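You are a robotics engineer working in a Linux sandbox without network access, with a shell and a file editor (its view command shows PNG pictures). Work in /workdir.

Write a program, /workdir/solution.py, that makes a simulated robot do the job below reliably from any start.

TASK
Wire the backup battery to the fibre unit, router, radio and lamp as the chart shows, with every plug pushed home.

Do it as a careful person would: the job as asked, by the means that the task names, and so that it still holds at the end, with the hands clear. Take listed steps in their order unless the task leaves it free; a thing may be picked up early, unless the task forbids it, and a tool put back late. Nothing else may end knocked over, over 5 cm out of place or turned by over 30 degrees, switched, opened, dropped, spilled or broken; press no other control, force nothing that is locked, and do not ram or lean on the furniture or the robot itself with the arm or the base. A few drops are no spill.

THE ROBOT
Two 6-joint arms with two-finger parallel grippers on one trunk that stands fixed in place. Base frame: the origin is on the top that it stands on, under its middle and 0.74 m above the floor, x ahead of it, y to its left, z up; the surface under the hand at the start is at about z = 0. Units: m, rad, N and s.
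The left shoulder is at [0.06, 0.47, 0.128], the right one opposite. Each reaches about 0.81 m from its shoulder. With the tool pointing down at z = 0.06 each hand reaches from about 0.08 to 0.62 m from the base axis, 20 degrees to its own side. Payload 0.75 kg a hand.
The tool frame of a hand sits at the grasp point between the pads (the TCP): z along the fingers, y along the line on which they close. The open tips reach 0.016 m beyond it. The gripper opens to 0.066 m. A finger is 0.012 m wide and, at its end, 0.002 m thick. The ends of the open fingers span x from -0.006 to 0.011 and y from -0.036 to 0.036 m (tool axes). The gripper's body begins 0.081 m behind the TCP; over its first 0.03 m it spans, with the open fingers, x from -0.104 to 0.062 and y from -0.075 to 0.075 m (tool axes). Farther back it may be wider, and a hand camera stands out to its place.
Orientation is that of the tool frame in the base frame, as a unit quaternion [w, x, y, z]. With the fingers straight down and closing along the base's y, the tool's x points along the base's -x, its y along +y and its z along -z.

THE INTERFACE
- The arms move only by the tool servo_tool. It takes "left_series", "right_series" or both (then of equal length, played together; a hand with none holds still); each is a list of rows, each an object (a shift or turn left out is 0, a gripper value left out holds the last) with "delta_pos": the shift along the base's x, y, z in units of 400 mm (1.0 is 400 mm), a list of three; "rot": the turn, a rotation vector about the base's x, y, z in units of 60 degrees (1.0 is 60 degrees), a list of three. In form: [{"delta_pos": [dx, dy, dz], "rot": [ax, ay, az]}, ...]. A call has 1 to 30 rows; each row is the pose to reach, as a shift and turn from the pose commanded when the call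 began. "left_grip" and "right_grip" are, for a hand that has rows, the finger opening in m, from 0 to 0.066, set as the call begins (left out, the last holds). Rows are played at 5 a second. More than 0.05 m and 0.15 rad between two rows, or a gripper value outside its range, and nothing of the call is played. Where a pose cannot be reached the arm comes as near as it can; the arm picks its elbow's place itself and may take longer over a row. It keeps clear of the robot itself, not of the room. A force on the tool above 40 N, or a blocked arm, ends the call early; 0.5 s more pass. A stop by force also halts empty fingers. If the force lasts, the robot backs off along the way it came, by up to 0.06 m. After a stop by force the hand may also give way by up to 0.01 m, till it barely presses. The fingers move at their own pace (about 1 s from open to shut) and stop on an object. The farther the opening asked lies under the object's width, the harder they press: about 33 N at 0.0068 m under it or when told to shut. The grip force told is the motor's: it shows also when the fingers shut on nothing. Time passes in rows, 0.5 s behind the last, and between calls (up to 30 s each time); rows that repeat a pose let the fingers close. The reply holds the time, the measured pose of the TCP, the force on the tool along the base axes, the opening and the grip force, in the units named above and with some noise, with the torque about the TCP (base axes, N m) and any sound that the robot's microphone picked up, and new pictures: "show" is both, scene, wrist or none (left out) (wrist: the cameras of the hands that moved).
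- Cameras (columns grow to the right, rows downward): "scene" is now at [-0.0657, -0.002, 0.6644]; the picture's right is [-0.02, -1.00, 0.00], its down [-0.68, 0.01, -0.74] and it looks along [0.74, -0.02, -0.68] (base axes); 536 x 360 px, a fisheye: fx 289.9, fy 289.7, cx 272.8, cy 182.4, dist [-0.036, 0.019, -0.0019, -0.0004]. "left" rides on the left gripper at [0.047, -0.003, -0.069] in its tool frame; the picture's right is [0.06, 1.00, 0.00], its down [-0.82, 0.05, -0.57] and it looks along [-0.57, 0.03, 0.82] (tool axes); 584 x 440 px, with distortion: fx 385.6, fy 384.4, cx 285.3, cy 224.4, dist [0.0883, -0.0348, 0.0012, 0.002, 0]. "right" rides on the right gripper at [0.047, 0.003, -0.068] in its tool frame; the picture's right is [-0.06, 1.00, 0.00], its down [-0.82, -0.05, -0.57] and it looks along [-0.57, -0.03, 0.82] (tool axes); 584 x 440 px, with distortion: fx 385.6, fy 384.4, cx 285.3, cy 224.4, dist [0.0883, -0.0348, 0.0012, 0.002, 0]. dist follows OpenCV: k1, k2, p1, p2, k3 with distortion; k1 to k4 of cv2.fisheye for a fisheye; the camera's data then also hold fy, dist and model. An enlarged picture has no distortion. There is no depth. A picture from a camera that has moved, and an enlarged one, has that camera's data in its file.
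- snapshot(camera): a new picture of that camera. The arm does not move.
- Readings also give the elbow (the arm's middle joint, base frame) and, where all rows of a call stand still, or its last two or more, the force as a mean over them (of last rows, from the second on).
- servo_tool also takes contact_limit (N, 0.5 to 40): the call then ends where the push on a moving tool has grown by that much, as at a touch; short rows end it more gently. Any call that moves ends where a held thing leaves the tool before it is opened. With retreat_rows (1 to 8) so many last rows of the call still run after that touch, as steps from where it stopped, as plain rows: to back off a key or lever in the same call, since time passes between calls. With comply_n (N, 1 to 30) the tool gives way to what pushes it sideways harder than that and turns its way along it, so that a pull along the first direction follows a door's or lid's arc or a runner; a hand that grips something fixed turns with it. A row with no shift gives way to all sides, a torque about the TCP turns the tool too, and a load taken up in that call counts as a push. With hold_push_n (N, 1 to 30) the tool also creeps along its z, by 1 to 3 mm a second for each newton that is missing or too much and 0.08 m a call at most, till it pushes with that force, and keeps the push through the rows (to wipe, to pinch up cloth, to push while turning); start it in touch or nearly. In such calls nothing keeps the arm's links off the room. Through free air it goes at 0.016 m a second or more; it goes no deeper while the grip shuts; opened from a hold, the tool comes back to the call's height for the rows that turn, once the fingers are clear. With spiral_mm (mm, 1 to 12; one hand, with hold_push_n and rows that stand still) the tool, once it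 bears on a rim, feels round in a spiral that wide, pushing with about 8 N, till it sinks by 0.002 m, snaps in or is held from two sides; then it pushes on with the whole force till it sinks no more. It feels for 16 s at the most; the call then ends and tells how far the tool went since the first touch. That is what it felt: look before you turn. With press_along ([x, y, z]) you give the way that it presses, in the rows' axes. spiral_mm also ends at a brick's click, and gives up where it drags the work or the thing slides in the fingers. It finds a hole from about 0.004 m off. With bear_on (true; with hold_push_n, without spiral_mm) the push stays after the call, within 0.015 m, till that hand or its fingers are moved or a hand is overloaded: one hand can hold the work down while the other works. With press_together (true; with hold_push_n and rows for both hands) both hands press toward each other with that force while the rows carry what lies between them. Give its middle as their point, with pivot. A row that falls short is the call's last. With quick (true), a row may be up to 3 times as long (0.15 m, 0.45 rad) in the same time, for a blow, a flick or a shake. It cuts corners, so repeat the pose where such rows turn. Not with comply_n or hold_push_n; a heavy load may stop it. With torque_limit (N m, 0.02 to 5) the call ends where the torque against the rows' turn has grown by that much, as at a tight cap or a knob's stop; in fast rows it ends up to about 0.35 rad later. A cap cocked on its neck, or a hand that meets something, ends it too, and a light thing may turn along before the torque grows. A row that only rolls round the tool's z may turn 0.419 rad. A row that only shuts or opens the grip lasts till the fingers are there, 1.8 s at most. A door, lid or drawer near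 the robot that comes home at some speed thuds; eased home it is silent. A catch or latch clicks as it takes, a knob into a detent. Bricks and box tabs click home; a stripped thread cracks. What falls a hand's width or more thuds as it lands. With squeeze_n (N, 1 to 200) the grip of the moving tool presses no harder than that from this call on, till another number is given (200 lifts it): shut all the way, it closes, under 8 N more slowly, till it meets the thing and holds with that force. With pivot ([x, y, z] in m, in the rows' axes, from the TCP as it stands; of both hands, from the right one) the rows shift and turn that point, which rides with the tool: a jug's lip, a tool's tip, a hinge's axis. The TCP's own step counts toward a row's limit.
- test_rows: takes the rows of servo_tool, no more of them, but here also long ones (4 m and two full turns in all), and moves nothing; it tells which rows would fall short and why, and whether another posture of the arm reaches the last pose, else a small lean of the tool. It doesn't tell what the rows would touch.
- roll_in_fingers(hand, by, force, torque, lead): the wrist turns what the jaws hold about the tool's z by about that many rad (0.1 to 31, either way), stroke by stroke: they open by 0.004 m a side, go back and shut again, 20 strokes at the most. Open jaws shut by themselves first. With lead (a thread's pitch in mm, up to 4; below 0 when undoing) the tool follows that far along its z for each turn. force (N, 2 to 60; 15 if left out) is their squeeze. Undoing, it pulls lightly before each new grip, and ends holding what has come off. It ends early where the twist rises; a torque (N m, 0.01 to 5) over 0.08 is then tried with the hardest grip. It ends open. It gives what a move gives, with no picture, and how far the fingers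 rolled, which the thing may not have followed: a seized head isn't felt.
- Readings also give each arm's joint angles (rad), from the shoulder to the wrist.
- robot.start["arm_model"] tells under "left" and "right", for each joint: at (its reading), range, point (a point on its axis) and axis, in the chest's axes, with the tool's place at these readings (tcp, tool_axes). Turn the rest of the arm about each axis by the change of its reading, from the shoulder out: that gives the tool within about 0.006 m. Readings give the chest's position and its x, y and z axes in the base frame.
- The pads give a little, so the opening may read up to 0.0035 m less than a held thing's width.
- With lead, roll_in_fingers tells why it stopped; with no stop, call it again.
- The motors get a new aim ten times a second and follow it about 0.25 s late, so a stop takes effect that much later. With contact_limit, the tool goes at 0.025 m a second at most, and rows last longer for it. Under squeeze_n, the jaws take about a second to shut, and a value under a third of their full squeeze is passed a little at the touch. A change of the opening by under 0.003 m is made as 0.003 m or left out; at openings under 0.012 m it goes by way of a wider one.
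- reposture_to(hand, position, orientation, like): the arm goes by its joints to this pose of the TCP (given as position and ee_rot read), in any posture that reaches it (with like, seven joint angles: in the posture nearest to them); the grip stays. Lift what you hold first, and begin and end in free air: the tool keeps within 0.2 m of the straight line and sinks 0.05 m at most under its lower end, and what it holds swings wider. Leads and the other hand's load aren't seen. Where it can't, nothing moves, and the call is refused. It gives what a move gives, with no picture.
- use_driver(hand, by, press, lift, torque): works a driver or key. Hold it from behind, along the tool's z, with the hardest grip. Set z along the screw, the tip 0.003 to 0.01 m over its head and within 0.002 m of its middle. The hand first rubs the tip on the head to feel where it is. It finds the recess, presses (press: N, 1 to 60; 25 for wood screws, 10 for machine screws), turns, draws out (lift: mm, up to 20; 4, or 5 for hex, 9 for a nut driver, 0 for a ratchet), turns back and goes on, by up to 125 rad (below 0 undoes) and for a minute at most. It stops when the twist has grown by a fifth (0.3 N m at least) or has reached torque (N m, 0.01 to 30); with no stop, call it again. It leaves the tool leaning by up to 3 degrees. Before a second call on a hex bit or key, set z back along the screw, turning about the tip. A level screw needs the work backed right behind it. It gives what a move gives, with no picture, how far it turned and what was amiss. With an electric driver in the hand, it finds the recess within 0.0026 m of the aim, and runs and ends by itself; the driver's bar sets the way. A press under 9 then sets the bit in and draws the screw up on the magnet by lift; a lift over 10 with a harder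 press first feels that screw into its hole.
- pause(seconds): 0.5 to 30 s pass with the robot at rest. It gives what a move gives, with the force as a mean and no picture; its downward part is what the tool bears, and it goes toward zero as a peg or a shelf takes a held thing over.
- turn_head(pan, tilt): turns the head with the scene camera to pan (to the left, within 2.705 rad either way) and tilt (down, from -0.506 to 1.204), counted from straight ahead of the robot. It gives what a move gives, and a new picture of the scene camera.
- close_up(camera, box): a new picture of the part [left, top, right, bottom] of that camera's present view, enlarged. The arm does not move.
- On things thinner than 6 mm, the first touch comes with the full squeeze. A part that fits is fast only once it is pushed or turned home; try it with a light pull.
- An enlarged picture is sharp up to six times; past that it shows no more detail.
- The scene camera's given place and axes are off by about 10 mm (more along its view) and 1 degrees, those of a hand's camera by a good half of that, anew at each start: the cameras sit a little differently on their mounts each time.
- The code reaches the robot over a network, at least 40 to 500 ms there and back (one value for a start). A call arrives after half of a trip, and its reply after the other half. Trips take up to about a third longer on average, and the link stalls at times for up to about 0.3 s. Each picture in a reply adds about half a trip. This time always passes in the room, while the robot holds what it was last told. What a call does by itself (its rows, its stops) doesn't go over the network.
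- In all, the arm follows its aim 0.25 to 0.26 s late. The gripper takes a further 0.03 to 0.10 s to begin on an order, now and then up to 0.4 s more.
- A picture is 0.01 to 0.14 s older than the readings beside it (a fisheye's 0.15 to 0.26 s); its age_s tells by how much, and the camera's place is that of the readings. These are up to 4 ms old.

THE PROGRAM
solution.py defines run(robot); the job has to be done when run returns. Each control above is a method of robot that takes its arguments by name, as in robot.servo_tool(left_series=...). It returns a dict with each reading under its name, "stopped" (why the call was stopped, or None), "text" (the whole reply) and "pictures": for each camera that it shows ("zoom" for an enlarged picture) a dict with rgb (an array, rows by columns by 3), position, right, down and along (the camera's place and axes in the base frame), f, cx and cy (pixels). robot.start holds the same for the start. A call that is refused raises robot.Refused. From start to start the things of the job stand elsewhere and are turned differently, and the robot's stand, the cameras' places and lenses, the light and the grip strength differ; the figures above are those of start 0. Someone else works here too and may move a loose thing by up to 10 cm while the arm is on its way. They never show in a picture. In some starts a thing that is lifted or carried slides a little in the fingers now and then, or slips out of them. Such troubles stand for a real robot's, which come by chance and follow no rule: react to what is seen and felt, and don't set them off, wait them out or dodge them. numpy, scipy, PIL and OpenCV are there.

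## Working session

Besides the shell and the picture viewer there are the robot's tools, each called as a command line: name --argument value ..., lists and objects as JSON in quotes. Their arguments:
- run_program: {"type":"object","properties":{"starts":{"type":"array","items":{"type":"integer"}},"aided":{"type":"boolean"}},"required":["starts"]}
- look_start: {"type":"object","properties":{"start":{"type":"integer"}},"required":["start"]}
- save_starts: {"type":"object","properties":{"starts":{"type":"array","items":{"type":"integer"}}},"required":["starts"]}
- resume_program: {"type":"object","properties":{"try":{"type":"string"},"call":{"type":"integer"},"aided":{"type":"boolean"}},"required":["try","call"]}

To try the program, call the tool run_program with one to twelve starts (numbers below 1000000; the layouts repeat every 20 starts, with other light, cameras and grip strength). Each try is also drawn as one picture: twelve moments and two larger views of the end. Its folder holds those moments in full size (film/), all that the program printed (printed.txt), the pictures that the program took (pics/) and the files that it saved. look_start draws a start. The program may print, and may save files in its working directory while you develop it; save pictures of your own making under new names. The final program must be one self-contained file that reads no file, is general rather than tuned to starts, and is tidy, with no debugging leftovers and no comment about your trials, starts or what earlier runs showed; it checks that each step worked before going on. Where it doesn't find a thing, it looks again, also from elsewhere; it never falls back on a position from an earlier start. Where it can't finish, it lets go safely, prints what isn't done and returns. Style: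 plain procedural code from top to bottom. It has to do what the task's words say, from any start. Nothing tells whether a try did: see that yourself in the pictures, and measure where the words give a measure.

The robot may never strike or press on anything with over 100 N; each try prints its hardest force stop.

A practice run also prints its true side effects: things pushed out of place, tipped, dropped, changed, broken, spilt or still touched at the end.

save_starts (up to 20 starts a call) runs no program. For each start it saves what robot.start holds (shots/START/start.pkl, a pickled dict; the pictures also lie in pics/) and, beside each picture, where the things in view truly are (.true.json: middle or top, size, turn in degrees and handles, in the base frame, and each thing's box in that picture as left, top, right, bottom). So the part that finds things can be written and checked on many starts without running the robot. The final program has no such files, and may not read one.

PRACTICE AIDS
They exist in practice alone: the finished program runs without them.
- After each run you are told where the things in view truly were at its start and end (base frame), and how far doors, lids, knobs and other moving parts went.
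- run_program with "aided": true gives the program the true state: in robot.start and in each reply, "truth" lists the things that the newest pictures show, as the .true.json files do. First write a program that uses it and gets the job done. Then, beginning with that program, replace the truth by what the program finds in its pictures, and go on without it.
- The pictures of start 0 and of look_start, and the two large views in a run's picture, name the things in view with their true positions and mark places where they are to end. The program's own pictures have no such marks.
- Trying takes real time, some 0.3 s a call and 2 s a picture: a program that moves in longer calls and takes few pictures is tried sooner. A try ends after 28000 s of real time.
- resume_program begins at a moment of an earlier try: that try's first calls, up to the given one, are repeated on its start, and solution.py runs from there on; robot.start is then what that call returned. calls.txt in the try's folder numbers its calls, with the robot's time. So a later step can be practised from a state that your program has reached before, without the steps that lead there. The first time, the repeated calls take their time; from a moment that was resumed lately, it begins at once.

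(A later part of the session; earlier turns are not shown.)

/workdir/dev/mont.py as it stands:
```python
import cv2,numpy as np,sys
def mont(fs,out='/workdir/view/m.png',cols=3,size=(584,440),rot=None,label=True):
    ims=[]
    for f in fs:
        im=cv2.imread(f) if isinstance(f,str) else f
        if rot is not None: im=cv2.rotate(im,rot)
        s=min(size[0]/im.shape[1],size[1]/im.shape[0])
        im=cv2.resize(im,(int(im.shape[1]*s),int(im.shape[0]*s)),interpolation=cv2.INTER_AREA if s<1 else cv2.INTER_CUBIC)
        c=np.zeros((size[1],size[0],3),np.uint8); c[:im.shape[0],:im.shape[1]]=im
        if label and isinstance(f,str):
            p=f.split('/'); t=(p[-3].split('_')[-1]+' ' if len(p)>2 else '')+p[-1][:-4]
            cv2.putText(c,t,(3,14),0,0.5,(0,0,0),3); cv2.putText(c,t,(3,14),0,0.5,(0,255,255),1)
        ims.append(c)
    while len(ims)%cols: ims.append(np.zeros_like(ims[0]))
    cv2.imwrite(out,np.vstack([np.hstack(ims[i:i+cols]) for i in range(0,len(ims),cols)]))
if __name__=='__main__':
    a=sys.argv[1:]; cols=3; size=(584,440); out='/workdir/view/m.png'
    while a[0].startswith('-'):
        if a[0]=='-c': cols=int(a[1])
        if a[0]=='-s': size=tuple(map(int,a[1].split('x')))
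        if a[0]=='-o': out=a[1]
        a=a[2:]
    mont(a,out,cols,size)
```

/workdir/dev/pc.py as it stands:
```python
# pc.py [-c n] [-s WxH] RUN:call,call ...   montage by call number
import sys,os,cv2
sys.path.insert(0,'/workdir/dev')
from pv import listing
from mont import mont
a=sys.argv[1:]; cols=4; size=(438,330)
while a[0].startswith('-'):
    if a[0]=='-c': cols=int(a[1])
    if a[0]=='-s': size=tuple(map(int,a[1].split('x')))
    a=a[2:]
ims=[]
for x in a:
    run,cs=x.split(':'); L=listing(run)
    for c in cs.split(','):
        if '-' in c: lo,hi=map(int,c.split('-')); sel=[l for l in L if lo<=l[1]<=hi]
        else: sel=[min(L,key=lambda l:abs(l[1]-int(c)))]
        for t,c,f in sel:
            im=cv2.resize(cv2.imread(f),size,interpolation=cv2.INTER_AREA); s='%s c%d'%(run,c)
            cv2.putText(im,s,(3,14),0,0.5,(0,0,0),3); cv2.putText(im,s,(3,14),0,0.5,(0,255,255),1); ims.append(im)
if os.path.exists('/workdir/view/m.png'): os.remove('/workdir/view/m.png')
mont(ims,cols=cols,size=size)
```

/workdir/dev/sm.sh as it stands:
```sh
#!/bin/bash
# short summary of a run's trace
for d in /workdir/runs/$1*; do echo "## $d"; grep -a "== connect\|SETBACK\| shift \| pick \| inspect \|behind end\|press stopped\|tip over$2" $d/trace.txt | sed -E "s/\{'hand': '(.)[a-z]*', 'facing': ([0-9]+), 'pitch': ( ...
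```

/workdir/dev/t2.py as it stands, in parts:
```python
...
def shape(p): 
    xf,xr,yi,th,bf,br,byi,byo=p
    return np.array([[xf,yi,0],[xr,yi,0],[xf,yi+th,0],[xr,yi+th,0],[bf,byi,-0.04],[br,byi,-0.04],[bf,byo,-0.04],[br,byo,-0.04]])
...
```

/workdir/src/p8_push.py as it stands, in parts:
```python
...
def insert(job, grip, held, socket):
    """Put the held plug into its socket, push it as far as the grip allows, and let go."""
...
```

View /workdir/runs/042_start22/film.png

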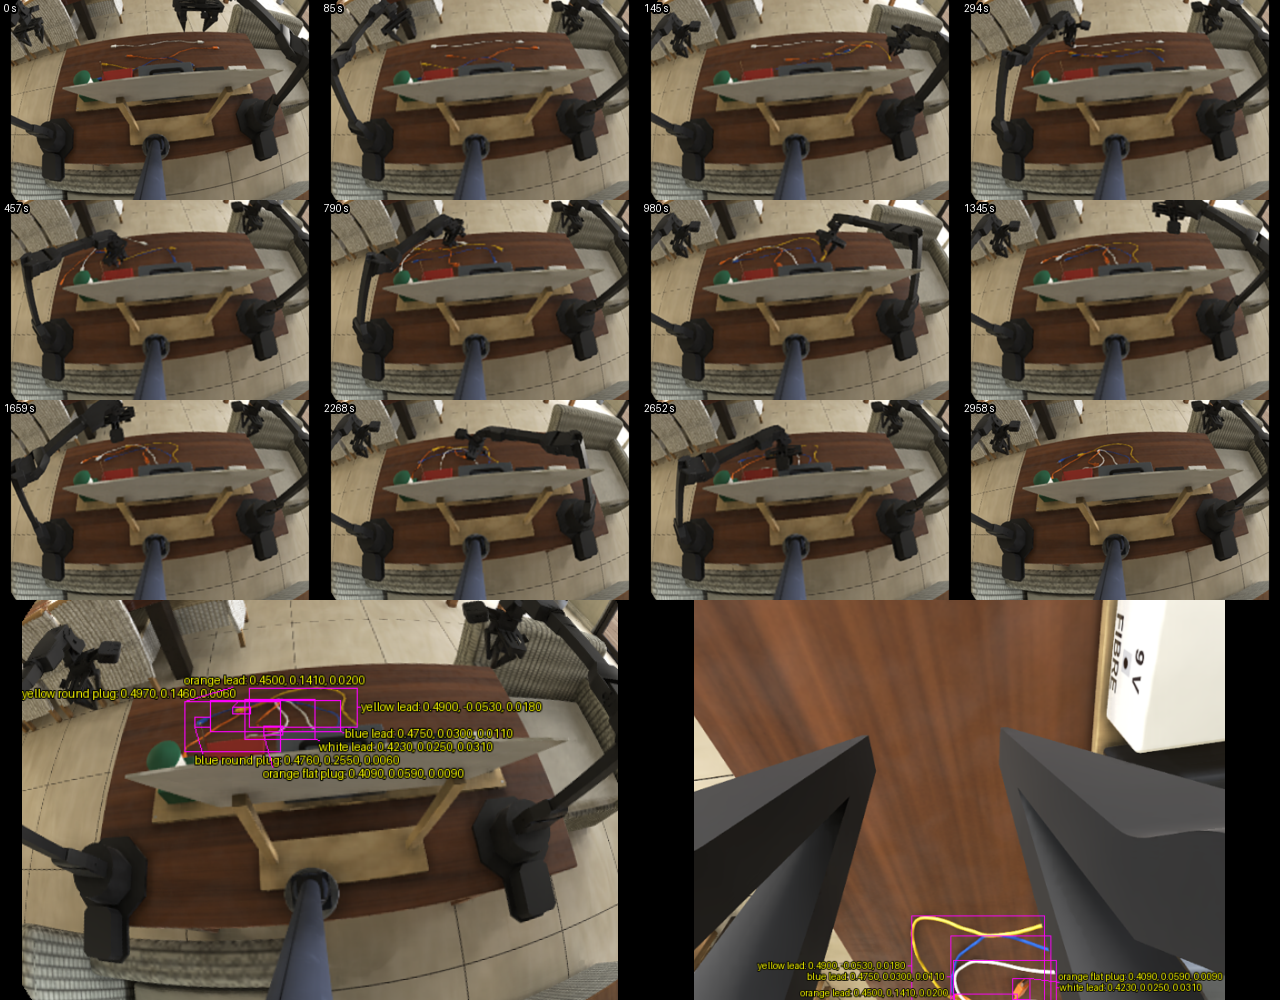

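View /workdir/runs/042_start24/film.png

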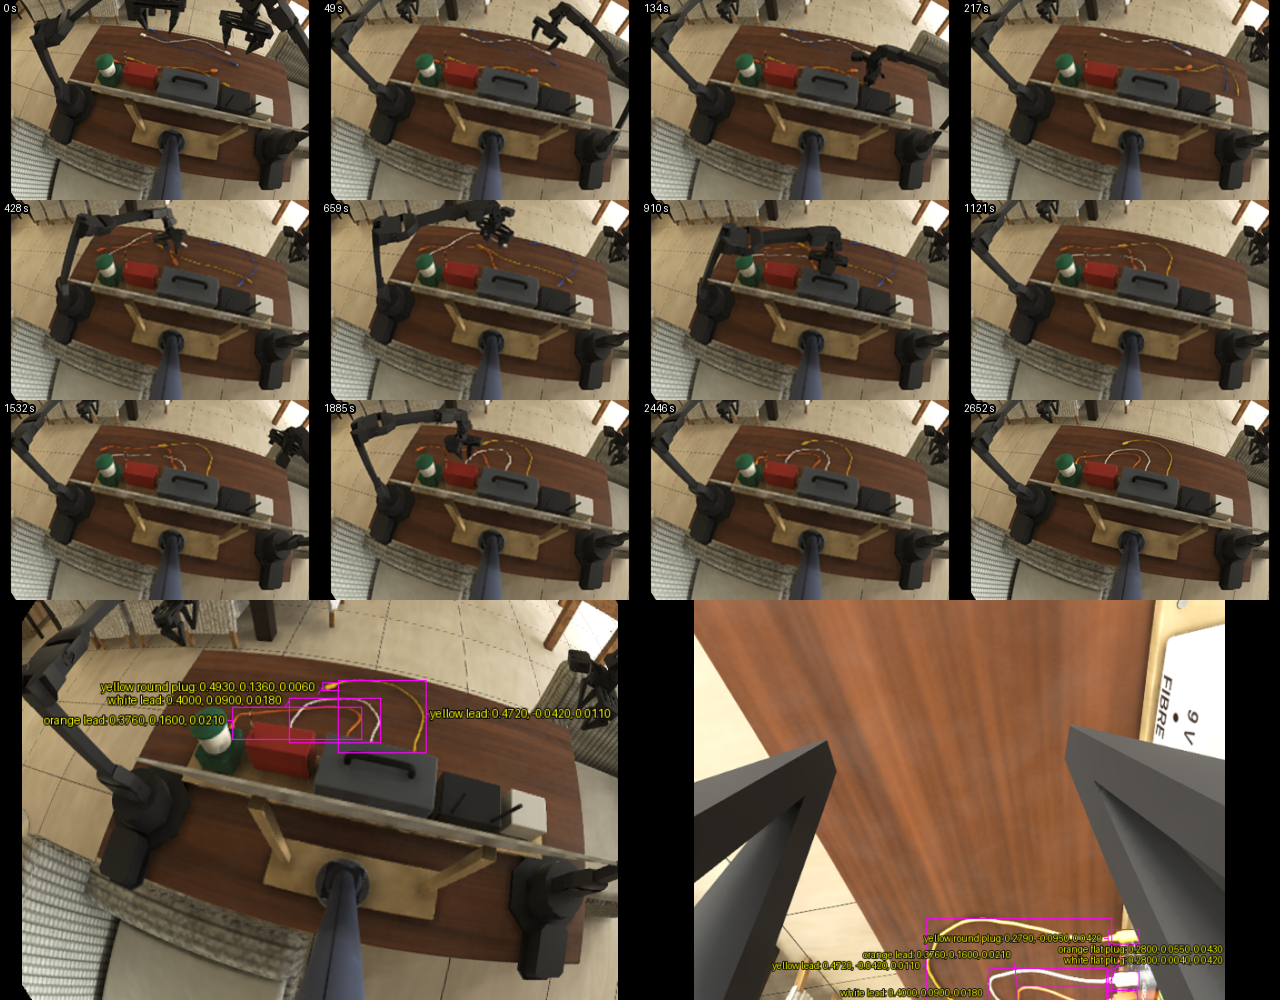

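View /workdir/runs/042_start29/film.png

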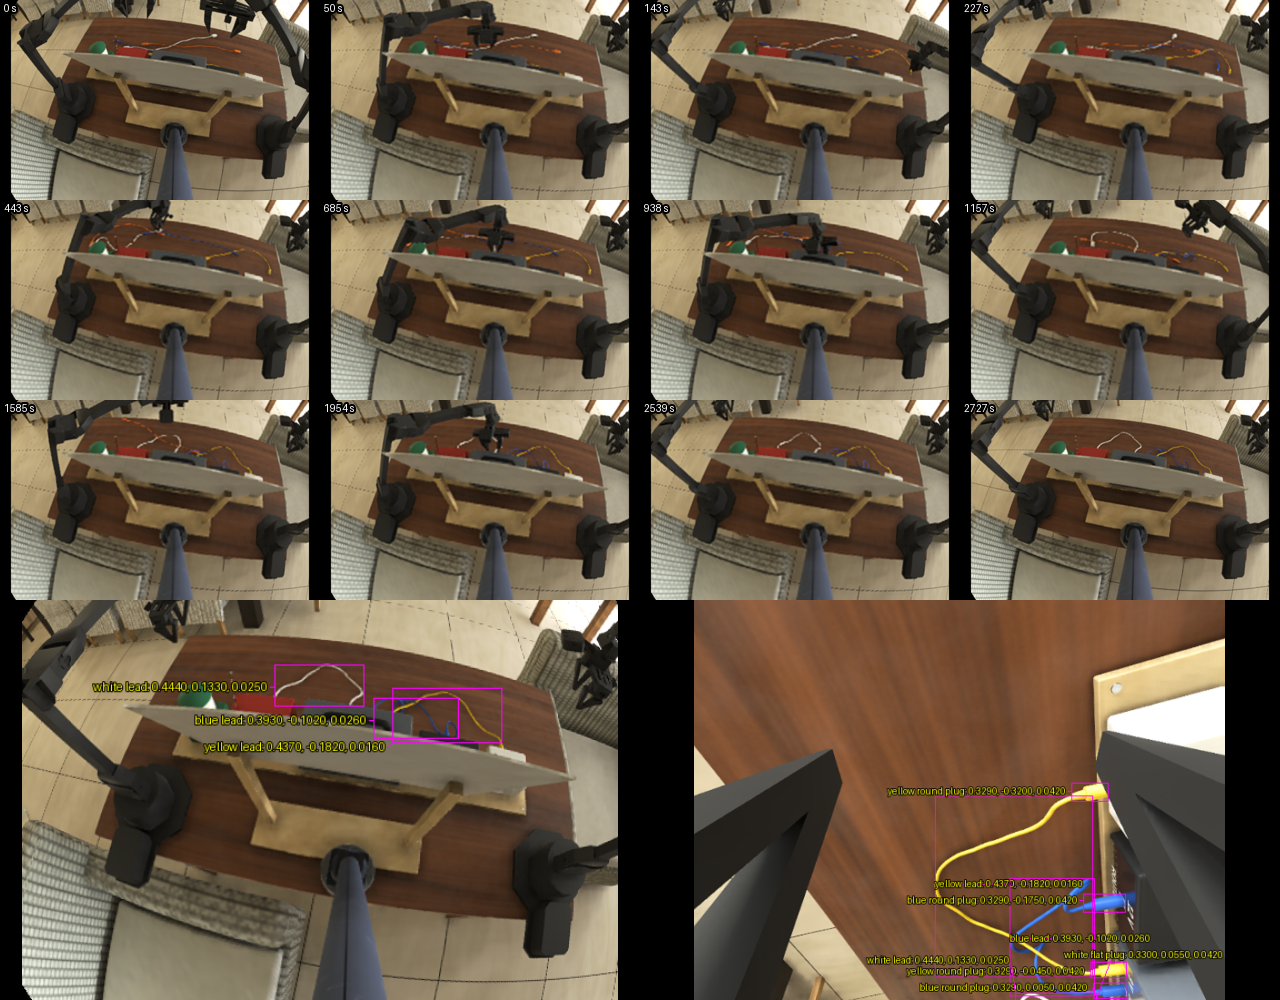

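```bash
cd /workdir; for s in 24 29; do bash dev/sm.sh 042_start$s | cut -c1-150 | awk '{k=$0; sub(/^[0-9]* [0-9]* /,"",k); if(k!=p && k!=q) print; q=p; p=k}' | head -135; done
```

```text
## /workdir/runs/042_start24
56 121 shift [0.322 -0.189 0.006] -106.1 to [0.363 -0.514 0.006] 170 r f0 p0 r0
59 126 pick yellow round r f0 p0 r-10 [0.316 -0.197 0.008] -106.6 0.000 [0 5] [0 5]
81 173 shift [0.464 -0.233 0.012] -96.09 to [0.363 -0.434 0.006] 170 r f0 p0 r0
84 178 pick blue round r f0 p0 r0 [0.459 -0.237 0.007] -96.95 0.000 [0 0] [0 0]
107 227 shift [0.346 0.283 0.010] 95.7 to [0.363 0.485 0.006] -170 l f0 p0 r0
110 231 pick orange round l f0 p0 r10 [0.331 0.281 0.005] 93.75 0.000 [0 0] [0 0]
132 278 shift [0.549 0.282 0.020] 80.44 to [0.363 0.405 0.005] -170 l f0 p0 r0
135 282 pick white small l f0 p0 r0 [0.536 0.278 0.007] 79.84 0.000 [0 0] [0 0]
150 315 == connect USB B 315.1
159 334 pick orange flat l f180 p18 r0 [0.454 0.107 0.003] -81.26 -0.005 [0 36] [0 1]
175 359 SETBACK the orange plug sits badly in the fingers
179 368 == connect USB B 367.5
184 374 shift [0.360 0.052 0.003] -150 to [0.378 0.058 0.005] -145 l f0 p0 r0
188 383 pick orange flat l f0 p0 r0 [0.346 0.048 0.003] -150.4 0.008 [1 0] [1 0]
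201 409 == connect USB B 408.8
208 422 pick orange flat l f180 p18 r0 [0.390 0.072 0.003] -148.4 -0.005 [0 0] [0 0]
223 444 SETBACK the orange plug sits badly in the fingers
227 452 == connect USB B 452.5
232 460 shift [0.355 0.054 0.003] -155.3 to [0.378 0.060 0.005] -120 l f0 p0 r0
236 468 pick orange flat l f0 p0 r0 [0.341 0.050 0.003] -155.6 -0.009 [4 0] [4 0]
249 494 == connect USB B 494.1
256 508 pick orange flat l f180 p18 r0 [0.377 0.060 0.003] -129.4 -0.005 [0 0] [0 0]
271 529 SETBACK the orange plug sits badly in the fingers
275 538 == connect USB B 537.5
280 545 shift [0.349 0.051 0.003] -147 to [0.378 0.059 0.005] -95 l f0 p0 r0
284 554 pick orange flat l f0 p0 r0 [0.335 0.047 0.003] -148.3 0.000 [0 0] [0 0]
284 554 SETBACK the orange plug cannot be taken this way
287 559 == connect USB B 559.2
290 567 shift [0.335 0.047 0.003] -148.3 to [0.378 0.059 0.005] -145 l f0 p0 r0
294 576 pick orange flat l f0 p-10 r0 [0.334 0.046 0.003] -148.1 -0.005 [0 0] [0 0]
307 602 == connect USB B 601.8
314 616 pick orange flat l f180 p18 r0 [0.381 0.067 0.003] -146.1 -0.005 [0 0] [0 0]
329 638 SETBACK the orange plug sits badly in the fingers
333 646 == connect USB B 645.7
338 653 shift [0.351 0.054 0.003] -152 to [0.378 0.060 0.005] -120 l f0 p0 r0
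342 662 pick orange flat l f0 p0 r0 [0.338 0.050 0.003] -152.4 0.000 [5 0] [5 0]
355 687 == connect USB B 687.4
362 701 pick orange flat l f180 p18 r0 [0.382 0.066 0.003] -127.3 -0.005 [0 0] [0 0]
377 723 SETBACK the orange plug sits badly in the fingers
381 731 == connect USB A 731
386 739 shift [0.526 0.046 0.016] -116.7 to [0.363 0.011 0.005] -145 l f0 p-10 r0
391 754 pick white flat l f0 p-30 r10 [0.506 0.045 0.003] -117.4 0.008 [0 0] [0 0]
397 765 SETBACK the fingers missed the white plug
400 770 == connect USB A 769.9
408 792 pick white flat l f180 p26 r-8 [0.520 0.042 0.003] -111.3 -0.005 [0 0] [0 0]
414 802 SETBACK the fingers missed the white plug
417 807 == connect USB A 806.7
422 814 shift [0.512 0.044 0.013] -118.7 to [0.363 0.011 0.005] -120 l f0 p0 r0
427 829 pick white flat l f0 p-10 r10 [0.498 0.039 0.003] -118.9 0.004 [0 0] [0 0]
440 854 == connect USB A 853.8
447 868 pick white flat l f180 p14 r0 [0.371 0.024 0.003] -120.2 -0.005 [0 0] [0 0]
486 912 press stopped 17 : the arm was blocked; the commanded pose 
492 919 == connect USB A 918.9
494 921 inspect USB A l f180 p18 r0 0.957 [12.68 -3.684 -3.486] [-0.001 1.172 -0.097]
495 921 == connect 9 V 921
506 944 shift [0.380 -0.316 0.008] -113.5 to [0.378 -0.104 0.006] 145 r f0 p0 r0
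510 952 pick yellow round r f0 p0 r0 [0.375 -0.324 0.007] -114.3 0.004 [0 0] [0 0]
523 979 == connect 9 V 978.8
530 993 pick yellow round r f180 p18 r0 [0.386 -0.111 0.006] 144.5 -0.005 [0 0] [0 0]
575 1043 == connect 9 V 1043
577 1044 inspect 9 V r f180 p18 r0 0.976 [11.44 -0.085 -0.708] [-0.001 0.334 -0.398]
578 1044 == connect 12 V 1044
635 1180 SETBACK no loose blue plug is in sight
638 1185 == connect router 1185
685 1282 == connect fibre unit 1282
708 1332 SETBACK the yellow plug lies out of reach
714 1343 == connect fibre unit 1343
729 1376 == connect fibre unit 1376
744 1410 == connect fibre unit 1410
759 1443 == connect fibre unit 1443
774 1477 == connect fibre unit 1477
789 1510 == connect fibre unit 1510
804 1543 == connect fibre unit 1543
819 1576 == connect fibre unit 1576
834 1609 == connect fibre unit 1609
849 1642 == connect radio 1642
856 1656 shift [0.355 0.430 0.012] 113.4 to [0.378 0.189 0.005] -145 l f0 p0 r0
859 1662 pick white small l f0 p0 r0 [0.342 0.423 0.007] 111 0.000 [0 0] [0 0]
872 1688 == connect radio 1688
880 1707 pick white small l f180 p26 r0 [0.378 0.213 0.003] -119.2 -0.005 [0 0] [0 0]
895 1730 SETBACK the white plug sits badly in the fingers
899 1738 == connect radio 1738
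904 1746 shift [0.374 0.190 0.011] -138.9 to [0.378 0.187 0.005] -120 l f0 p0 r0
908 1755 pick white small l f0 p0 r0 [0.360 0.183 0.009] -140.4 0.008 [0 0] [0 0]
921 1781 == connect radio 1781
928 1798 pick white small l f180 p26 r0 [0.380 0.211 0.003] -110.8 -0.005 [0 0] [0 0]
979 1855 == connect radio 1855
981 1858 inspect radio l f180 p18 r0 0.946 [4.896 -2.022 -0.522] [-0.066 -3.085 2.434]
993 1878 press stopped 20 : the force on the tool passed its limit a
993 1878  behind end [6.723 -0.565 0.001] [0.6 -1.2 1]
997 1884 == connect radio 1884
999 1886 inspect radio l f180 p18 r0 0.720 [14.14 -1.183 -3.702] [0.234 6.883 3.901]
1000 1886 == connect lamp 1886
1005 1895 shift [0.396 0.501 0.015] 126 to [0.378 0.336 0.006] -145 l f0 p0 r0
1009 1902 pick orange round l f0 p0 r0 [0.389 0.491 0.009] 124.2 0.008 [0 0] [0 0]
1022 1929 == connect lamp 1929
1030 1945 pick orange round l f180 p22 r0 [0.384 0.357 0.003] -143 -0.005 [0 0] [0 0]
1045 1966 SETBACK the orange plug sits badly in the fingers
1049 1974 == connect lamp 1974
1054 1982 shift [0.375 0.347 0.013] -149.5 to [0.378 0.304 0.006] -120 l f0 p0 r0
1059 1995 pick orange round l f0 p0 r0 [0.36 0.339 0.007] -151.2 -0.009 [0 0] [0 0]
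1072 2020 == connect lamp 2020
1079 2035 pick orange round l f180 p22 r0 [0.369 0.312 0.003] -117.3 -0.005 [0 0] [0 0]
1094 2056 SETBACK the orange plug sits badly in the fingers
1098 2065 == connect lamp 2065
1103 2071 shift [0.375 0.347 0.013] -147.6 to [0.378 0.304 0.006] -95 l f0 p0 r0
1108 2086 pick orange round l f0 p0 r0 [0.360 0.339 0.008] -149.2 0.004 [0 0] [0 0]
1121 2112 == connect lamp 2112
1129 2131 pick orange round l f180 p22 r0 [0.368 0.323 0.003] -95.76 -0.005 [0 0] [0 0]
1145 2154 SETBACK the orange plug sits badly in the fingers
1149 2163 == connect lamp 2163
1154 2170 shift [0.375 0.346 0.012] -146.6 to [0.378 0.304 0.006] -145 l f0 p0 r0
1158 2180 pick orange round l f0 p0 r0 [0.36 0.337 0.007] -148.6 -0.005 [0 0] [0 0]
1171 2205 == connect lamp 2205
1179 2223 pick orange round l f180 p22 r0 [0.372 0.314 0.003] -135.6 -0.005 [0 0] [0 0]
1221 2273 == connect lamp 2273
1223 2274 inspect lamp l f180 p18 r0 0.950 [8.486 -0.142 -0.447] [0.017 1.64 1.168]
1224 2274 == connect USB B 2274
1229 2281 shift [0.400 0.145 0.009] -159.3 to [0.378 0.060 0.005] -95 l f0 p0 r0
1233 2290 pick orange flat l f0 p0 r0 [0.388 0.143 0.003] -160.6 -0.005 [0 0] [0 0]
1246 2317 == connect USB B 2317
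1253 2333 pick orange flat l f180 p18 r0 [0.380 0.067 0.003] -95.7 -0.005 [0 0] [0 0]
1295 2379 press stopped 20 : the arm was blocked; the commanded pose 
1301 2386 == connect USB B 2386
1303 2388 inspect USB B l f180 p18 r0 0.969 [10.14 -2.642 -2.019] [0.003 0.551 0.533]
1304 2388 == connect USB A 2388
1306 2390 inspect USB A l f180 p18 r0 0.956 [12.14 -3.769 -3.359] [0.043 -3.225 -1.522]
1307 2390 == connect 9 V 2390
1313 2407 inspect 9 V r f180 p18 r0 0.974 [11.2 -0.333 -1.04] [0.000 -0.012 -0.475]
1314 2407 == connect 12 V 2407
1371 2542 SETBACK no loose blue plug is in sight
1374 2547 == connect router 2547
## /workdir/runs/042_start29
46 107 shift [0.353 -0.328 0.009] -89.85 to [0.411 -0.471 0.006] 170 r f0 p0 r0
50 114 pick yellow round r f0 p0 r-20 [0.35 -0.325 0.005] -90.82 0.000 [0 0] [0 0]
72 167 shift [0.409 -0.150 0.015] -84.2 to [0.411 -0.391 0.006] 170 r f0 p0 r0
75 172 pick blue round r f0 p0 r0 [0.411 -0.143 0.009] -87.01 0.008 [43 0] [0 0]
98 226 shift [0.423 0.212 0.013] 97.33 to [0.411 0.528 0.006] -170 l f0 p0 r0
101 232 pick orange round l f0 p0 r0 [0.426 0.213 0.007] 99.14 0.000 [0 0] [0 0]
123 284 shift [0.384 0.298 0.007] 53.21 to [0.411 0.448 0.005] -170 l f0 p0 r0
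126 290 pick white small l f0 p10 r10 [0.389 0.297 0.008] 52.44 0.000 [1 0] [1 0]
142 330 == connect USB B 329.8
151 349 SETBACK the orange plug is no longer where it was
154 356 == connect USB B 355.5
159 364 shift [0.511 0.144 0.005] -103.5 to [0.411 0.118 0.005] -145 l f0 p0 r0
164 375 SETBACK the orange plug is no longer where it was
167 382 == connect USB B 382.2
173 396 shift [0.511 0.145 0.005] -103.3 to [0.411 0.118 0.005] -120 l f0 p0 r0
178 407 SETBACK the orange plug is no longer where it was
181 415 == connect USB B 414.6
187 428 shift [0.512 0.144 0.005] -103.3 to [0.411 0.118 0.005] -95 l f0 p0 r0
192 439 SETBACK the orange plug is no longer where it was
195 446 == connect USB B 446.4
201 461 shift [0.511 0.144 0.005] -103.5 to [0.411 0.118 0.005] -145 l f0 p0 r0
206 471 SETBACK the orange plug is no longer where it was
209 479 == connect USB B 478.8
215 494 shift [0.511 0.144 0.005] -103.6 to [0.411 0.118 0.005] -120 l f0 p0 r0
220 505 SETBACK the orange plug is no longer where it was
223 512 == connect USB B 512.5
229 527 shift [0.512 0.144 0.005] -103.5 to [0.411 0.118 0.005] -95 l f0 p0 r0
234 538 SETBACK the orange plug is no longer where it was
237 545 == connect USB B 545.2
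243 560 shift [0.512 0.144 0.005] -103.5 to [0.411 0.118 0.005] -145 l f0 p0 r0
248 570 SETBACK the orange plug is no longer where it was
251 577 == connect USB B 577.3
257 591 shift [0.511 0.144 0.005] -103.3 to [0.411 0.118 0.005] -120 l f0 p0 r0
262 602 SETBACK the orange plug is no longer where it was
265 609 == connect USB B 608.9
271 623 shift [0.511 0.145 0.005] -103.2 to [0.411 0.118 0.005] -95 l f0 p0 r0
276 633 SETBACK the orange plug is no longer where it was
279 641 == connect USB A 640.6
287 659 pick white flat l f180 p18 r0 [0.544 0.166 0.009] -66.87 -0.005 [0 9] [0 0]
330 723 == connect USB A 723.2
332 725 inspect USB A l f180 p18 r0 0.979 [8.763 0.746 0.845] [0.000 0.722 0.054]
333 725 == connect 9 V 725.3
343 748 pick yellow round r f180 p18 r0 [0.399 -0.098 0.005] 126.2 -0.005 [0 0] [0 0]
385 809 == connect 9 V 808.9
387 811 inspect 9 V r f180 p18 r0 0.991 [10.05 -0.039 -0.579] [-0.009 1.102 -0.962]
388 811 == connect 12 V 811
395 824 shift [0.472 -0.255 0.009] -113.3 to [0.411 0.024 0.006] -145 r f0 p10 r0
399 833 pick blue round r f0 p0 r0 [0.470 -0.255 0.007] -113.8 0.008 [0 0] [0 0]
413 863 == connect 12 V 863.1
423 884 pick blue round l f180 p18 r-10 [0.421 0.033 0.012] -153.9 -0.005 [2 0] [2 0]
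459 935 press stopped 14 : the force on the tool passed its limit a
465 944 == connect 12 V 943.6
467 946 inspect 12 V l f180 p18 r0 0.982 [11.22 1.061 -0.673] [0.001 0.100 0.680]
468 946 == connect router 945.5
493 1007 shift [0.498 0.227 0.006] 61.35 to [0.441 -0.039 0.006] 145 l f0 p20 r20
498 1019 pick blue round l f0 p0 r0 [0.503 0.229 0.008] 62 0.000 [0 0] [0 0]
511 1048 == connect router 1048
519 1065 shift [0.458 -0.037 0.013] -120.6 to [0.411 -0.174 0.006] 120 r f0 p0 r0
523 1074 pick blue round r f0 p10 r0 [0.458 -0.034 0.012] -123.8 0.004 [3 0] [0 0]
529 1087 SETBACK the fingers missed the blue plug
532 1093 == connect router 1093
538 1106 shift [0.464 -0.032 0.011] -114.9 to [0.411 -0.174 0.006] 95 r f0 p0 r0
542 1115 pick blue round r f0 p0 r0 [0.463 -0.029 0.009] -115.4 0.008 [0 0] [0 0]
556 1152 == connect router 1152
563 1169 pick blue round r f180 p18 r0 [0.449 -0.207 0.007] 125.7 -0.005 [0 59] [0 12]
563 1169 SETBACK the blue plug cannot be taken this way
566 1175 == connect router 1175
568 1180 shift [0.449 -0.207 0.007] 125.7 to [0.396 -0.204 0.006] 145 r f0 p0 r0
572 1191 pick blue round r f0 p0 r0 [0.448 -0.205 0.009] 126.3 -0.009 [0 47] [0 22]
585 1220 == connect router 1220
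592 1236 pick blue round r f180 p18 r0 [0.417 -0.217 0.008] 116 -0.005 [0 0] [0 0]
631 1292 == connect router 1292
633 1294 inspect router r f180 p18 r0 0.780 [9.251 -0.079 1.408] [0.000 -1.263 -0.016]
634 1294 == connect fibre unit 1294
639 1304 shift [0.428 -0.453 0.010] -136 to [0.426 -0.321 0.006] 145 r f0 p0 r0
643 1314 pick yellow round r f0 p0 r0 [0.427 -0.449 0.007] -136.3 -0.009 [0 0] [0 0]
656 1344 == connect fibre unit 1344
664 1363 pick yellow round r f180 p18 r0 [0.424 -0.321 0.006] 124.1 -0.005 [0 0] [0 0]
703 1420 == connect fibre unit 1420
705 1422 inspect fibre unit r f180 p18 r0 0.967 [8.471 -0.600 -0.023] [0.002 -0.231 -0.797]
706 1422 == connect radio 1422
715 1444 pick white small l f180 p22 r0 [0.424 0.278 0.007] -158.9 -0.005 [48 1] [11 1]
715 1444 SETBACK the white plug cannot be taken this way
718 1450 == connect radio 1450
720 1455 shift [0.424 0.278 0.007] -158.9 to [0.471 0.227 0.005] -145 l f0 p0 r0
724 1466 pick white small l f0 p0 r0 [0.421 0.280 0.007] -159.3 0.004 [0 0] [0 0]
737 1494 == connect radio 1494
744 1509 pick white small l f180 p22 r0 [0.485 0.233 0.010] -134.9 -0.005 [0 0] [0 0]
783 1566 == connect radio 1566
785 1568 inspect radio l f180 p18 r0 0.957 [7.155 0.594 0.213] [0.000 0.809 0.000]
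786 1568 == connect lamp 1568
833 1672 SETBACK no loose orange plug is in sight
836 1678 == connect USB B 1678
846 1699 shift [0.418 -0.045 0.011] -112.6 to [0.411 0.118 0.005] -145 l f0 p0 r0
851 1715 pick orange flat l f0 p-20 r10 [0.424 -0.043 0.012] -111 -0.005 [0 0] [0 0]
864 1747 == connect USB B 1747
931 1934 SETBACK no loose orange plug is in sight
934 1940 == connect USB A 1940
939 1954 inspect USB A l f180 p18 r0 0.973 [8.93 0.507 1.279] [0.036 -2.981 -1.399]
940 1954 == connect 9 V 1954
946 1972 inspect 9 V r f180 p18 r0 0.994 [9.963 -0.082 -0.319] [0.009 -0.589 -1.779]
947 1972 == connect 12 V 1972
953 1990 inspect 12 V l f180 p18 r0 0.967 [11.04 0.819 -0.468] [0.005 -1.921 -0.318]
954 1990 == connect router 1990
960 2007 inspect router r f180 p18 r0 0.948 [9.33 -0.643 -0.260] [-0.006 0.822 -0.769]
961 2007 == connect fibre unit 2007
963 2011 inspect fibre unit r f180 p18 r0 0.974 [8.579 -0.399 0.394] [0.008 -0.777 -1.223]
964 2011 == connect radio 2011
970 2028 inspect radio l f180 p18 r0 0.959 [7.064 0.845 0.437] [-0.039 -2.27 1.963]
971 2028 == connect lamp 2028
1014 2126 SETBACK no loose orange plug is in sight
1017 2132 == connect USB B 2132
1089 2330 == connect USB A 2330
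1094 2344 inspect USB A l f180 p18 r0 0.976 [8.924 0.774 1.322] [0.036 -2.928 -1.397]
1095 2344 == connect 9 V 2344
1101 2362 inspect 9 V r f180 p18 r0 0.995 [10.23 -0.040 -0.491] [0.009 -0.592 -1.645]
1102 2362 == connect 12 V 2362
1108 2379 inspect 12 V l f180 p18 r0 0.982 [11.09 0.819 -0.363] [0.008 -2.124 -0.450]
1109 2379 == connect router 2379
1115 2396 inspect router r f180 p18 r0 0.948 [9.593 -0.674 -0.097] [-0.005 0.782 -0.688]
1116 2396 == connect fibre unit 2396
1118 2400 inspect fibre unit r f180 p18 r0 0.972 [8.545 -0.681 0.389] [0.007 -0.694 -1.159]
1119 2400 == connect radio 2400
1125 2417 inspect radio l f180 p18 r0 0.965 [7.08 1.064 0.394] [-0.036 -2.166 1.929]
1126 2417 == connect lamp 2417
1168 2514 SETBACK no loose orange plug is in sight
1171 2520 == connect USB B 2520
```

```bash
cd /workdir; awk '$1>=126 && $1<=166' runs/042_start29/trace.txt | cut -c1-200; python3 dev/pc.py -c 4 042_start29:143-164
```

```text
126 290 recognise white small 1.218 0.8673 lead 1.218 [0.3897 0.2975 0.008] bearing 52.44 tilt [12.31 1.348] 6
126 290 pick white small {'hand': 'left', 'facing': 0, 'pitch': 10, 'roll': 10} [0.3897 0.2975 0.008] 52.44 0.000 [1 0] [1 0]
128 293 recognise white small 1.548 0.8829 lead 1.548 [0.3876 0.2997 0.005] bearing 54.13 tilt [-1.719 -1.824] 1
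131 300  down [1.819 -0.1864 -2.919] 0.018
136 312  trail [0.5635 0.4756 0.066] [0.4158 0.4496 0.016]
142 330 == connect USB B 329.8
146 342 look left 0.1288 [[0.5148 0.1448 1.144]]
147 342 recognise orange flat 1.415 0.9475 lead 0.309 [0.5124 0.1455 0.004] bearing -103.4 tilt [-1.606 -2.127] 11
150 349 recognise orange flat 1.45 0.9046 lead 1.45 [0.5184 0.1484 0.010] bearing -102.1 tilt [-2.244 0.571] 1
151 349 recognise orange flat 1.473 0.8951 lead 1.473 [0.5185 0.1486 0.010] bearing -102 tilt [-3.647 0.6781] 1
151 349 SETBACK the orange plug is no longer where it was
154 356 == connect USB B 355.5
156 360 look left 0.1455 [[0.5138 0.1435 1.124]]
157 360 recognise orange flat 1.421 0.9396 lead 0.3454 [0.5119 0.1447 0.005] bearing -103.5 tilt [0.5248 -1.382] 9
159 364 shift [0.5119 0.1447 0.005] -103.5 to [0.4118 0.118 0.005] -145 {'hand': 'left', 'facing': 0, 'pitch': 0, 'roll': 0}
163 375 recognise orange flat 1.388 0.854 lead 1.388 [0.5158 0.1471 0.008] bearing -102.7 tilt [-0.064 0.3158] 6
164 375 recognise orange flat 1.425 0.853 lead 1.425 [0.5159 0.147 0.008] bearing -102.7 tilt [1.118 0.1105] 1
164 375 SETBACK the orange plug is no longer where it was
```

View /workdir/view/m.png

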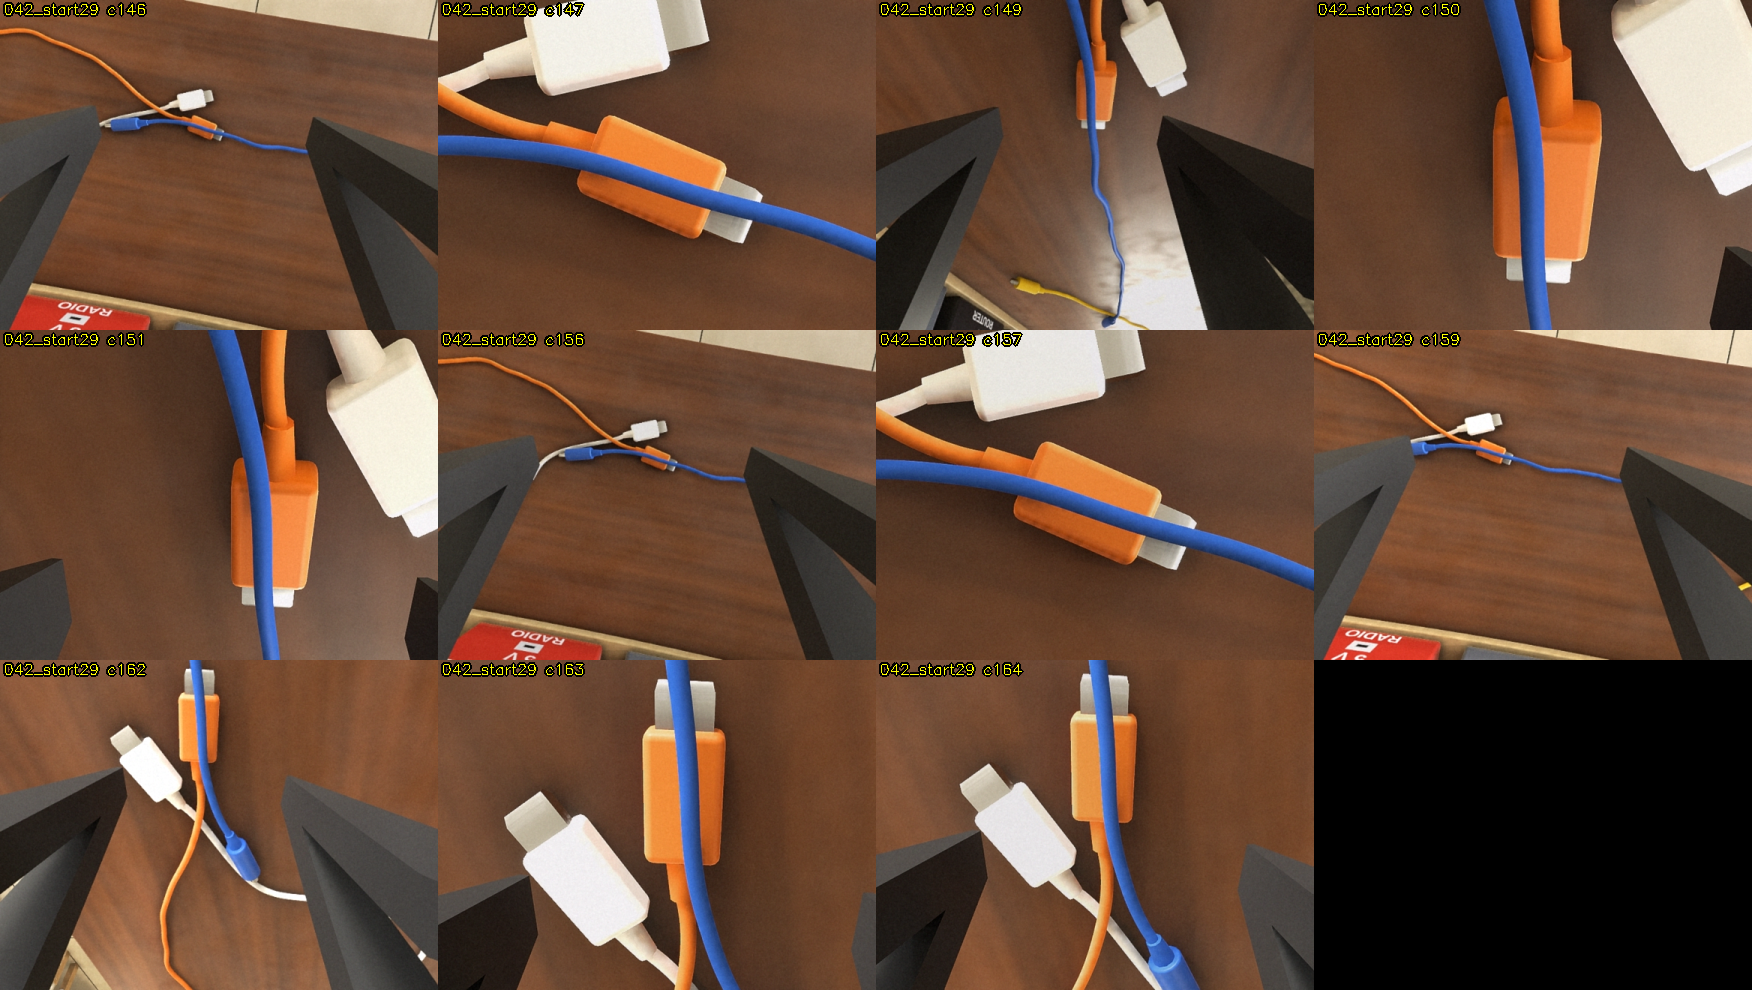

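```bash
cd /workdir; cat dev/driver.py; cat dev/off.py; cat dev/t29.py; cat dev/t31.py; ls runs | tail -80 | tr '\n' ' '
```

```text
def run(robot):
    job = new_job(robot)
    for hand in HANDS:
        take_command(job, hand, *park_pose(hand))
    if attempt(job, survey, tries=2):
        trace_state(job)
        for name in DRAWS:
            attempt(job, draw_aside, job.sockets[name], tries=3)
            trace_state(job)
        for across in (0.42, 0.2, 0.0, -0.2, -0.42):
            hand, table = look_down(job, job.board.place[1] + across)
            trace('final look', across)
    for hand in HANDS:
        attempt(job, park, hand, tries=1)
import glob,json,pickle,sys,numpy as np,cv2
exec(''.join(open(f).read() for f in sorted(glob.glob('/workdir/src/p*.py'))))
np.set_printoptions(precision=3,suppress=True,linewidth=200)
sys.path.insert(0,'/workdir/dev')
from mont import mont
def pic(f):
    d=json.load(open(f[:-4]+'.json')); d['rgb']=cv2.imread(f)[:,:,::-1].copy(); return d
def offjob(s):
    class R: start=pickle.load(open(f'/workdir/shots/{s%20}/start.pkl','rb'))
    return new_job(R)
def pics(run):
    hand=None
    for f in sorted(glob.glob(f'/workdir/runs/{run}/pics/*.png')):
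        k=f.split('_')[-1][:-4]
        if k in('left','right'): hand=k
        if k!='scene' and '000_' not in f: yield f,hand,k
def show(ims,cols,size=(584,440)): mont([i[:,:,::-1].copy() for i in ims],cols=cols,size=size)
def draw(im,view,parts,place,axes,col=(0,255,0),covers=(),k=1):
    pts=outline(view,parts,place,axes,4.0,covers)[0]
    for u in project(view,pts): cv2.circle(im,tuple((np.round(((u+0.5)*k-0.5)*16)).astype(int)),12,col,-1,cv2.LINE_AA,4)
    return im
ERR={(0,'left'):(-1,-2.1,-6.5),(0,'right'):(4.7,2.8,-6.7),(1,'left'):(-6.9,-2.5,6),(2,'left'):(2.4,-1.8,-6.7),(2,'right'):(-0.6,0.6,-2.3),(3,'left'):(4,-2.9,-8.6),(3,'right'):(11.2,3,-14.2),(4,'left'):(5.1,-.9,-5.8),(5,'left'):(-9.8,3,6.1),(6,'left'):(-.8,7.2,-.4),(6,'right'):(-.8,.4,-.4),(7,'left'):(-7.4,2.3,5.6),(7,'right'):(-3.1,-6.9,-2.2),(8,'left'):(-2.2,1.1,-4.2),(9,'left'):(2.4,-.3,-7.1),(9,'right'):(-4.8,4.1,5.9)}
def caljob(s):
    job=offjob(s)
    for h in HANDS: job.mount[h].error=np.array(ERR.get((s,h),(0,0,0)))/1000
    job.board=SimpleNamespace(place=np.array([0.3,0,0]),axes=np.eye(3))
    return job
PAL=np.array([[0,0,255],[255,255,0],[255,100,0],[255,255,255],[0,0,0]],np.uint8)
def trace(*a): print(*a)
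def trace_state(*a,**k): pass
def trace_servo(*a,**k): pass
from pv import listing
def at(run,t): return pic(min(listing(run),key=lambda l:abs(l[0]-t))[2])

_camera_of=camera_of; _tool_pose=tool_pose
def camera_of(job,hand,picture):
    global tool_pose
    l,_,r=np.linalg.svd(np.c_[picture['right'], picture['down'], picture['along']]); ta=l@r@job.mount[hand].axes.T
    tool_pose=lambda j,h:(np.array(picture['position'])-ta@job.mount[hand].place,ta)
    v=_camera_of(job,hand,picture); tool_pose=_tool_pose
    return v
exec(open('/workdir/dev/off.py').read())
np.set_printoptions(precision=3,suppress=True,linewidth=220)
import pickle,re
for run in sorted(glob.glob('/workdir/runs/03[45]*')):
    fs=sorted(glob.glob(run+'/job_*.pkl'),key=lambda f:int(re.findall(r'job_(\d+)',f)[0]))
    d,kw=pickle.load(open(fs[0],'rb')); job=SimpleNamespace(**d)
    S=np.loadtxt(run+'/servo.txt'); out=[]
    for r in S[(S[:,1]>0)&(S[:,0]>39)]:
        q=r[9:15]; p,ax,_=forward('left',q); pts=arm_points(job,'left',p,ax)
        dist=np.linalg.norm(pts-AERIAL_TIP,axis=1); out.append((dist.min()-ARM_RADIUS,r[0],r[2],*((p-job.board.place)@job.board.axes)))
    out=np.array(sorted(out)); print(run[-10:],job.board.place,{n:[(g.hand[0],g.pitch) for g in s.stances[:3]] for n,s in job.sockets.items() if n in('USB A','USB B','radio')})
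    print(out[out[:,0]<0.012][::3][:8])
exec(open('/workdir/dev/off.py').read())
np.set_printoptions(precision=1,suppress=True,linewidth=220)
S=np.loadtxt(glob.glob('/workdir/runs/%s*/servo.txt'%sys.argv[1])[0]); a,b=int(sys.argv[2]),int(sys.argv[3])
for r in S[(S[:,0]>=a)&(S[:,0]<=b)]:
    h='left' if r[1]>0 else 'right'; p,ax,_=forward(h,r[9:15])
    print(int(r[0]),h[0],p*1000,Rotation.from_matrix(ax*[1,-1,-1]).as_euler('ZXY',degrees=True))
012_start0 013_start0 014_start0 015_start0 016_start0 017_start0 017_start3 017_start5 018_start0 019_start0 019_start1 019_start2 019_start3 019_start4 019_start5 019_start6 019_start7 019_start8 019_start9 020_start0 021_start0 022_start0 023_start0 024_start0 025_start0 026_start0 027_start0 028_start0 029_start0 030_start0 031_start0 031_start1 031_start2 032_start0 032_start2 033_start0 034_start2 034_start3 034_start4 034_start5 035_start2 035_start5 035_start6 035_start7 035_start8 035_start9 036_start20 036_start21 036_start22 036_start23 036_start24 036_start25 036_start26 036_start27 036_start28 036_start29 037_start20 038_start20 039_start20 040_start20 041_start20 041_start21 041_start22 041_start23 041_start24 041_start25 041_start26 041_start27 041_start28 041_start29 042_start20 042_start21 042_start22 042_start23 042_start24 042_start25 042_start26 042_start27 042_start28 042_start29 
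```

```bash
cd /workdir; cat dev/mont.py; python3 - <<'E'
import sys,cv2,glob
sys.path.insert(0,'dev')
from mont import mont
ims=[]
for s in range(20,30):
    f=sorted(glob.glob('runs/042_start%d/film/*.png'%s))[1 if s in(20,21,22,23,25,26,27,28) else 0]
    f=sorted(glob.glob('runs/042_start%d/film/*.png'%s))[0]
    im=cv2.imread(f); print(im.shape)
    h,w=im.shape[:2]
    ims.append(cv2.resize(im[int(h*0.08):int(h*0.55),int(w*0.15):int(w*0.95)],(900,356),interpolation=cv2.INTER_CUBIC))
mont(ims,cols=2,size=(900,356))
E
```

```text
import cv2,numpy as np,sys
def mont(fs,out='/workdir/view/m.png',cols=3,size=(584,440),rot=None,label=True):
    ims=[]
    for f in fs:
        im=cv2.imread(f) if isinstance(f,str) else f
        if rot is not None: im=cv2.rotate(im,rot)
        s=min(size[0]/im.shape[1],size[1]/im.shape[0])
        im=cv2.resize(im,(int(im.shape[1]*s),int(im.shape[0]*s)),interpolation=cv2.INTER_AREA if s<1 else cv2.INTER_CUBIC)
        c=np.zeros((size[1],size[0],3),np.uint8); c[:im.shape[0],:im.shape[1]]=im
        if label and isinstance(f,str):
            p=f.split('/'); t=(p[-3].split('_')[-1]+' ' if len(p)>2 else '')+p[-1][:-4]
            cv2.putText(c,t,(3,14),0,0.5,(0,0,0),3); cv2.putText(c,t,(3,14),0,0.5,(0,255,255),1)
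        ims.append(c)
    while len(ims)%cols: ims.append(np.zeros_like(ims[0]))
    cv2.imwrite(out,np.vstack([np.hstack(ims[i:i+cols]) for i in range(0,len(ims),cols)]))
if __name__=='__main__':
    a=sys.argv[1:]; cols=3; size=(584,440); out='/workdir/view/m.png'
    while a[0].startswith('-'):
        if a[0]=='-c': cols=int(a[1])
        if a[0]=='-s': size=tuple(map(int,a[1].split('x')))
        if a[0]=='-o': out=a[1]
        a=a[2:]
    mont(a,out,cols,size)
(400, 640, 3)
(400, 640, 3)
(400, 640, 3)
(400, 640, 3)
(400, 640, 3)
(400, 640, 3)
(400, 640, 3)
(400, 640, 3)
(400, 640, 3)
(400, 640, 3)
```

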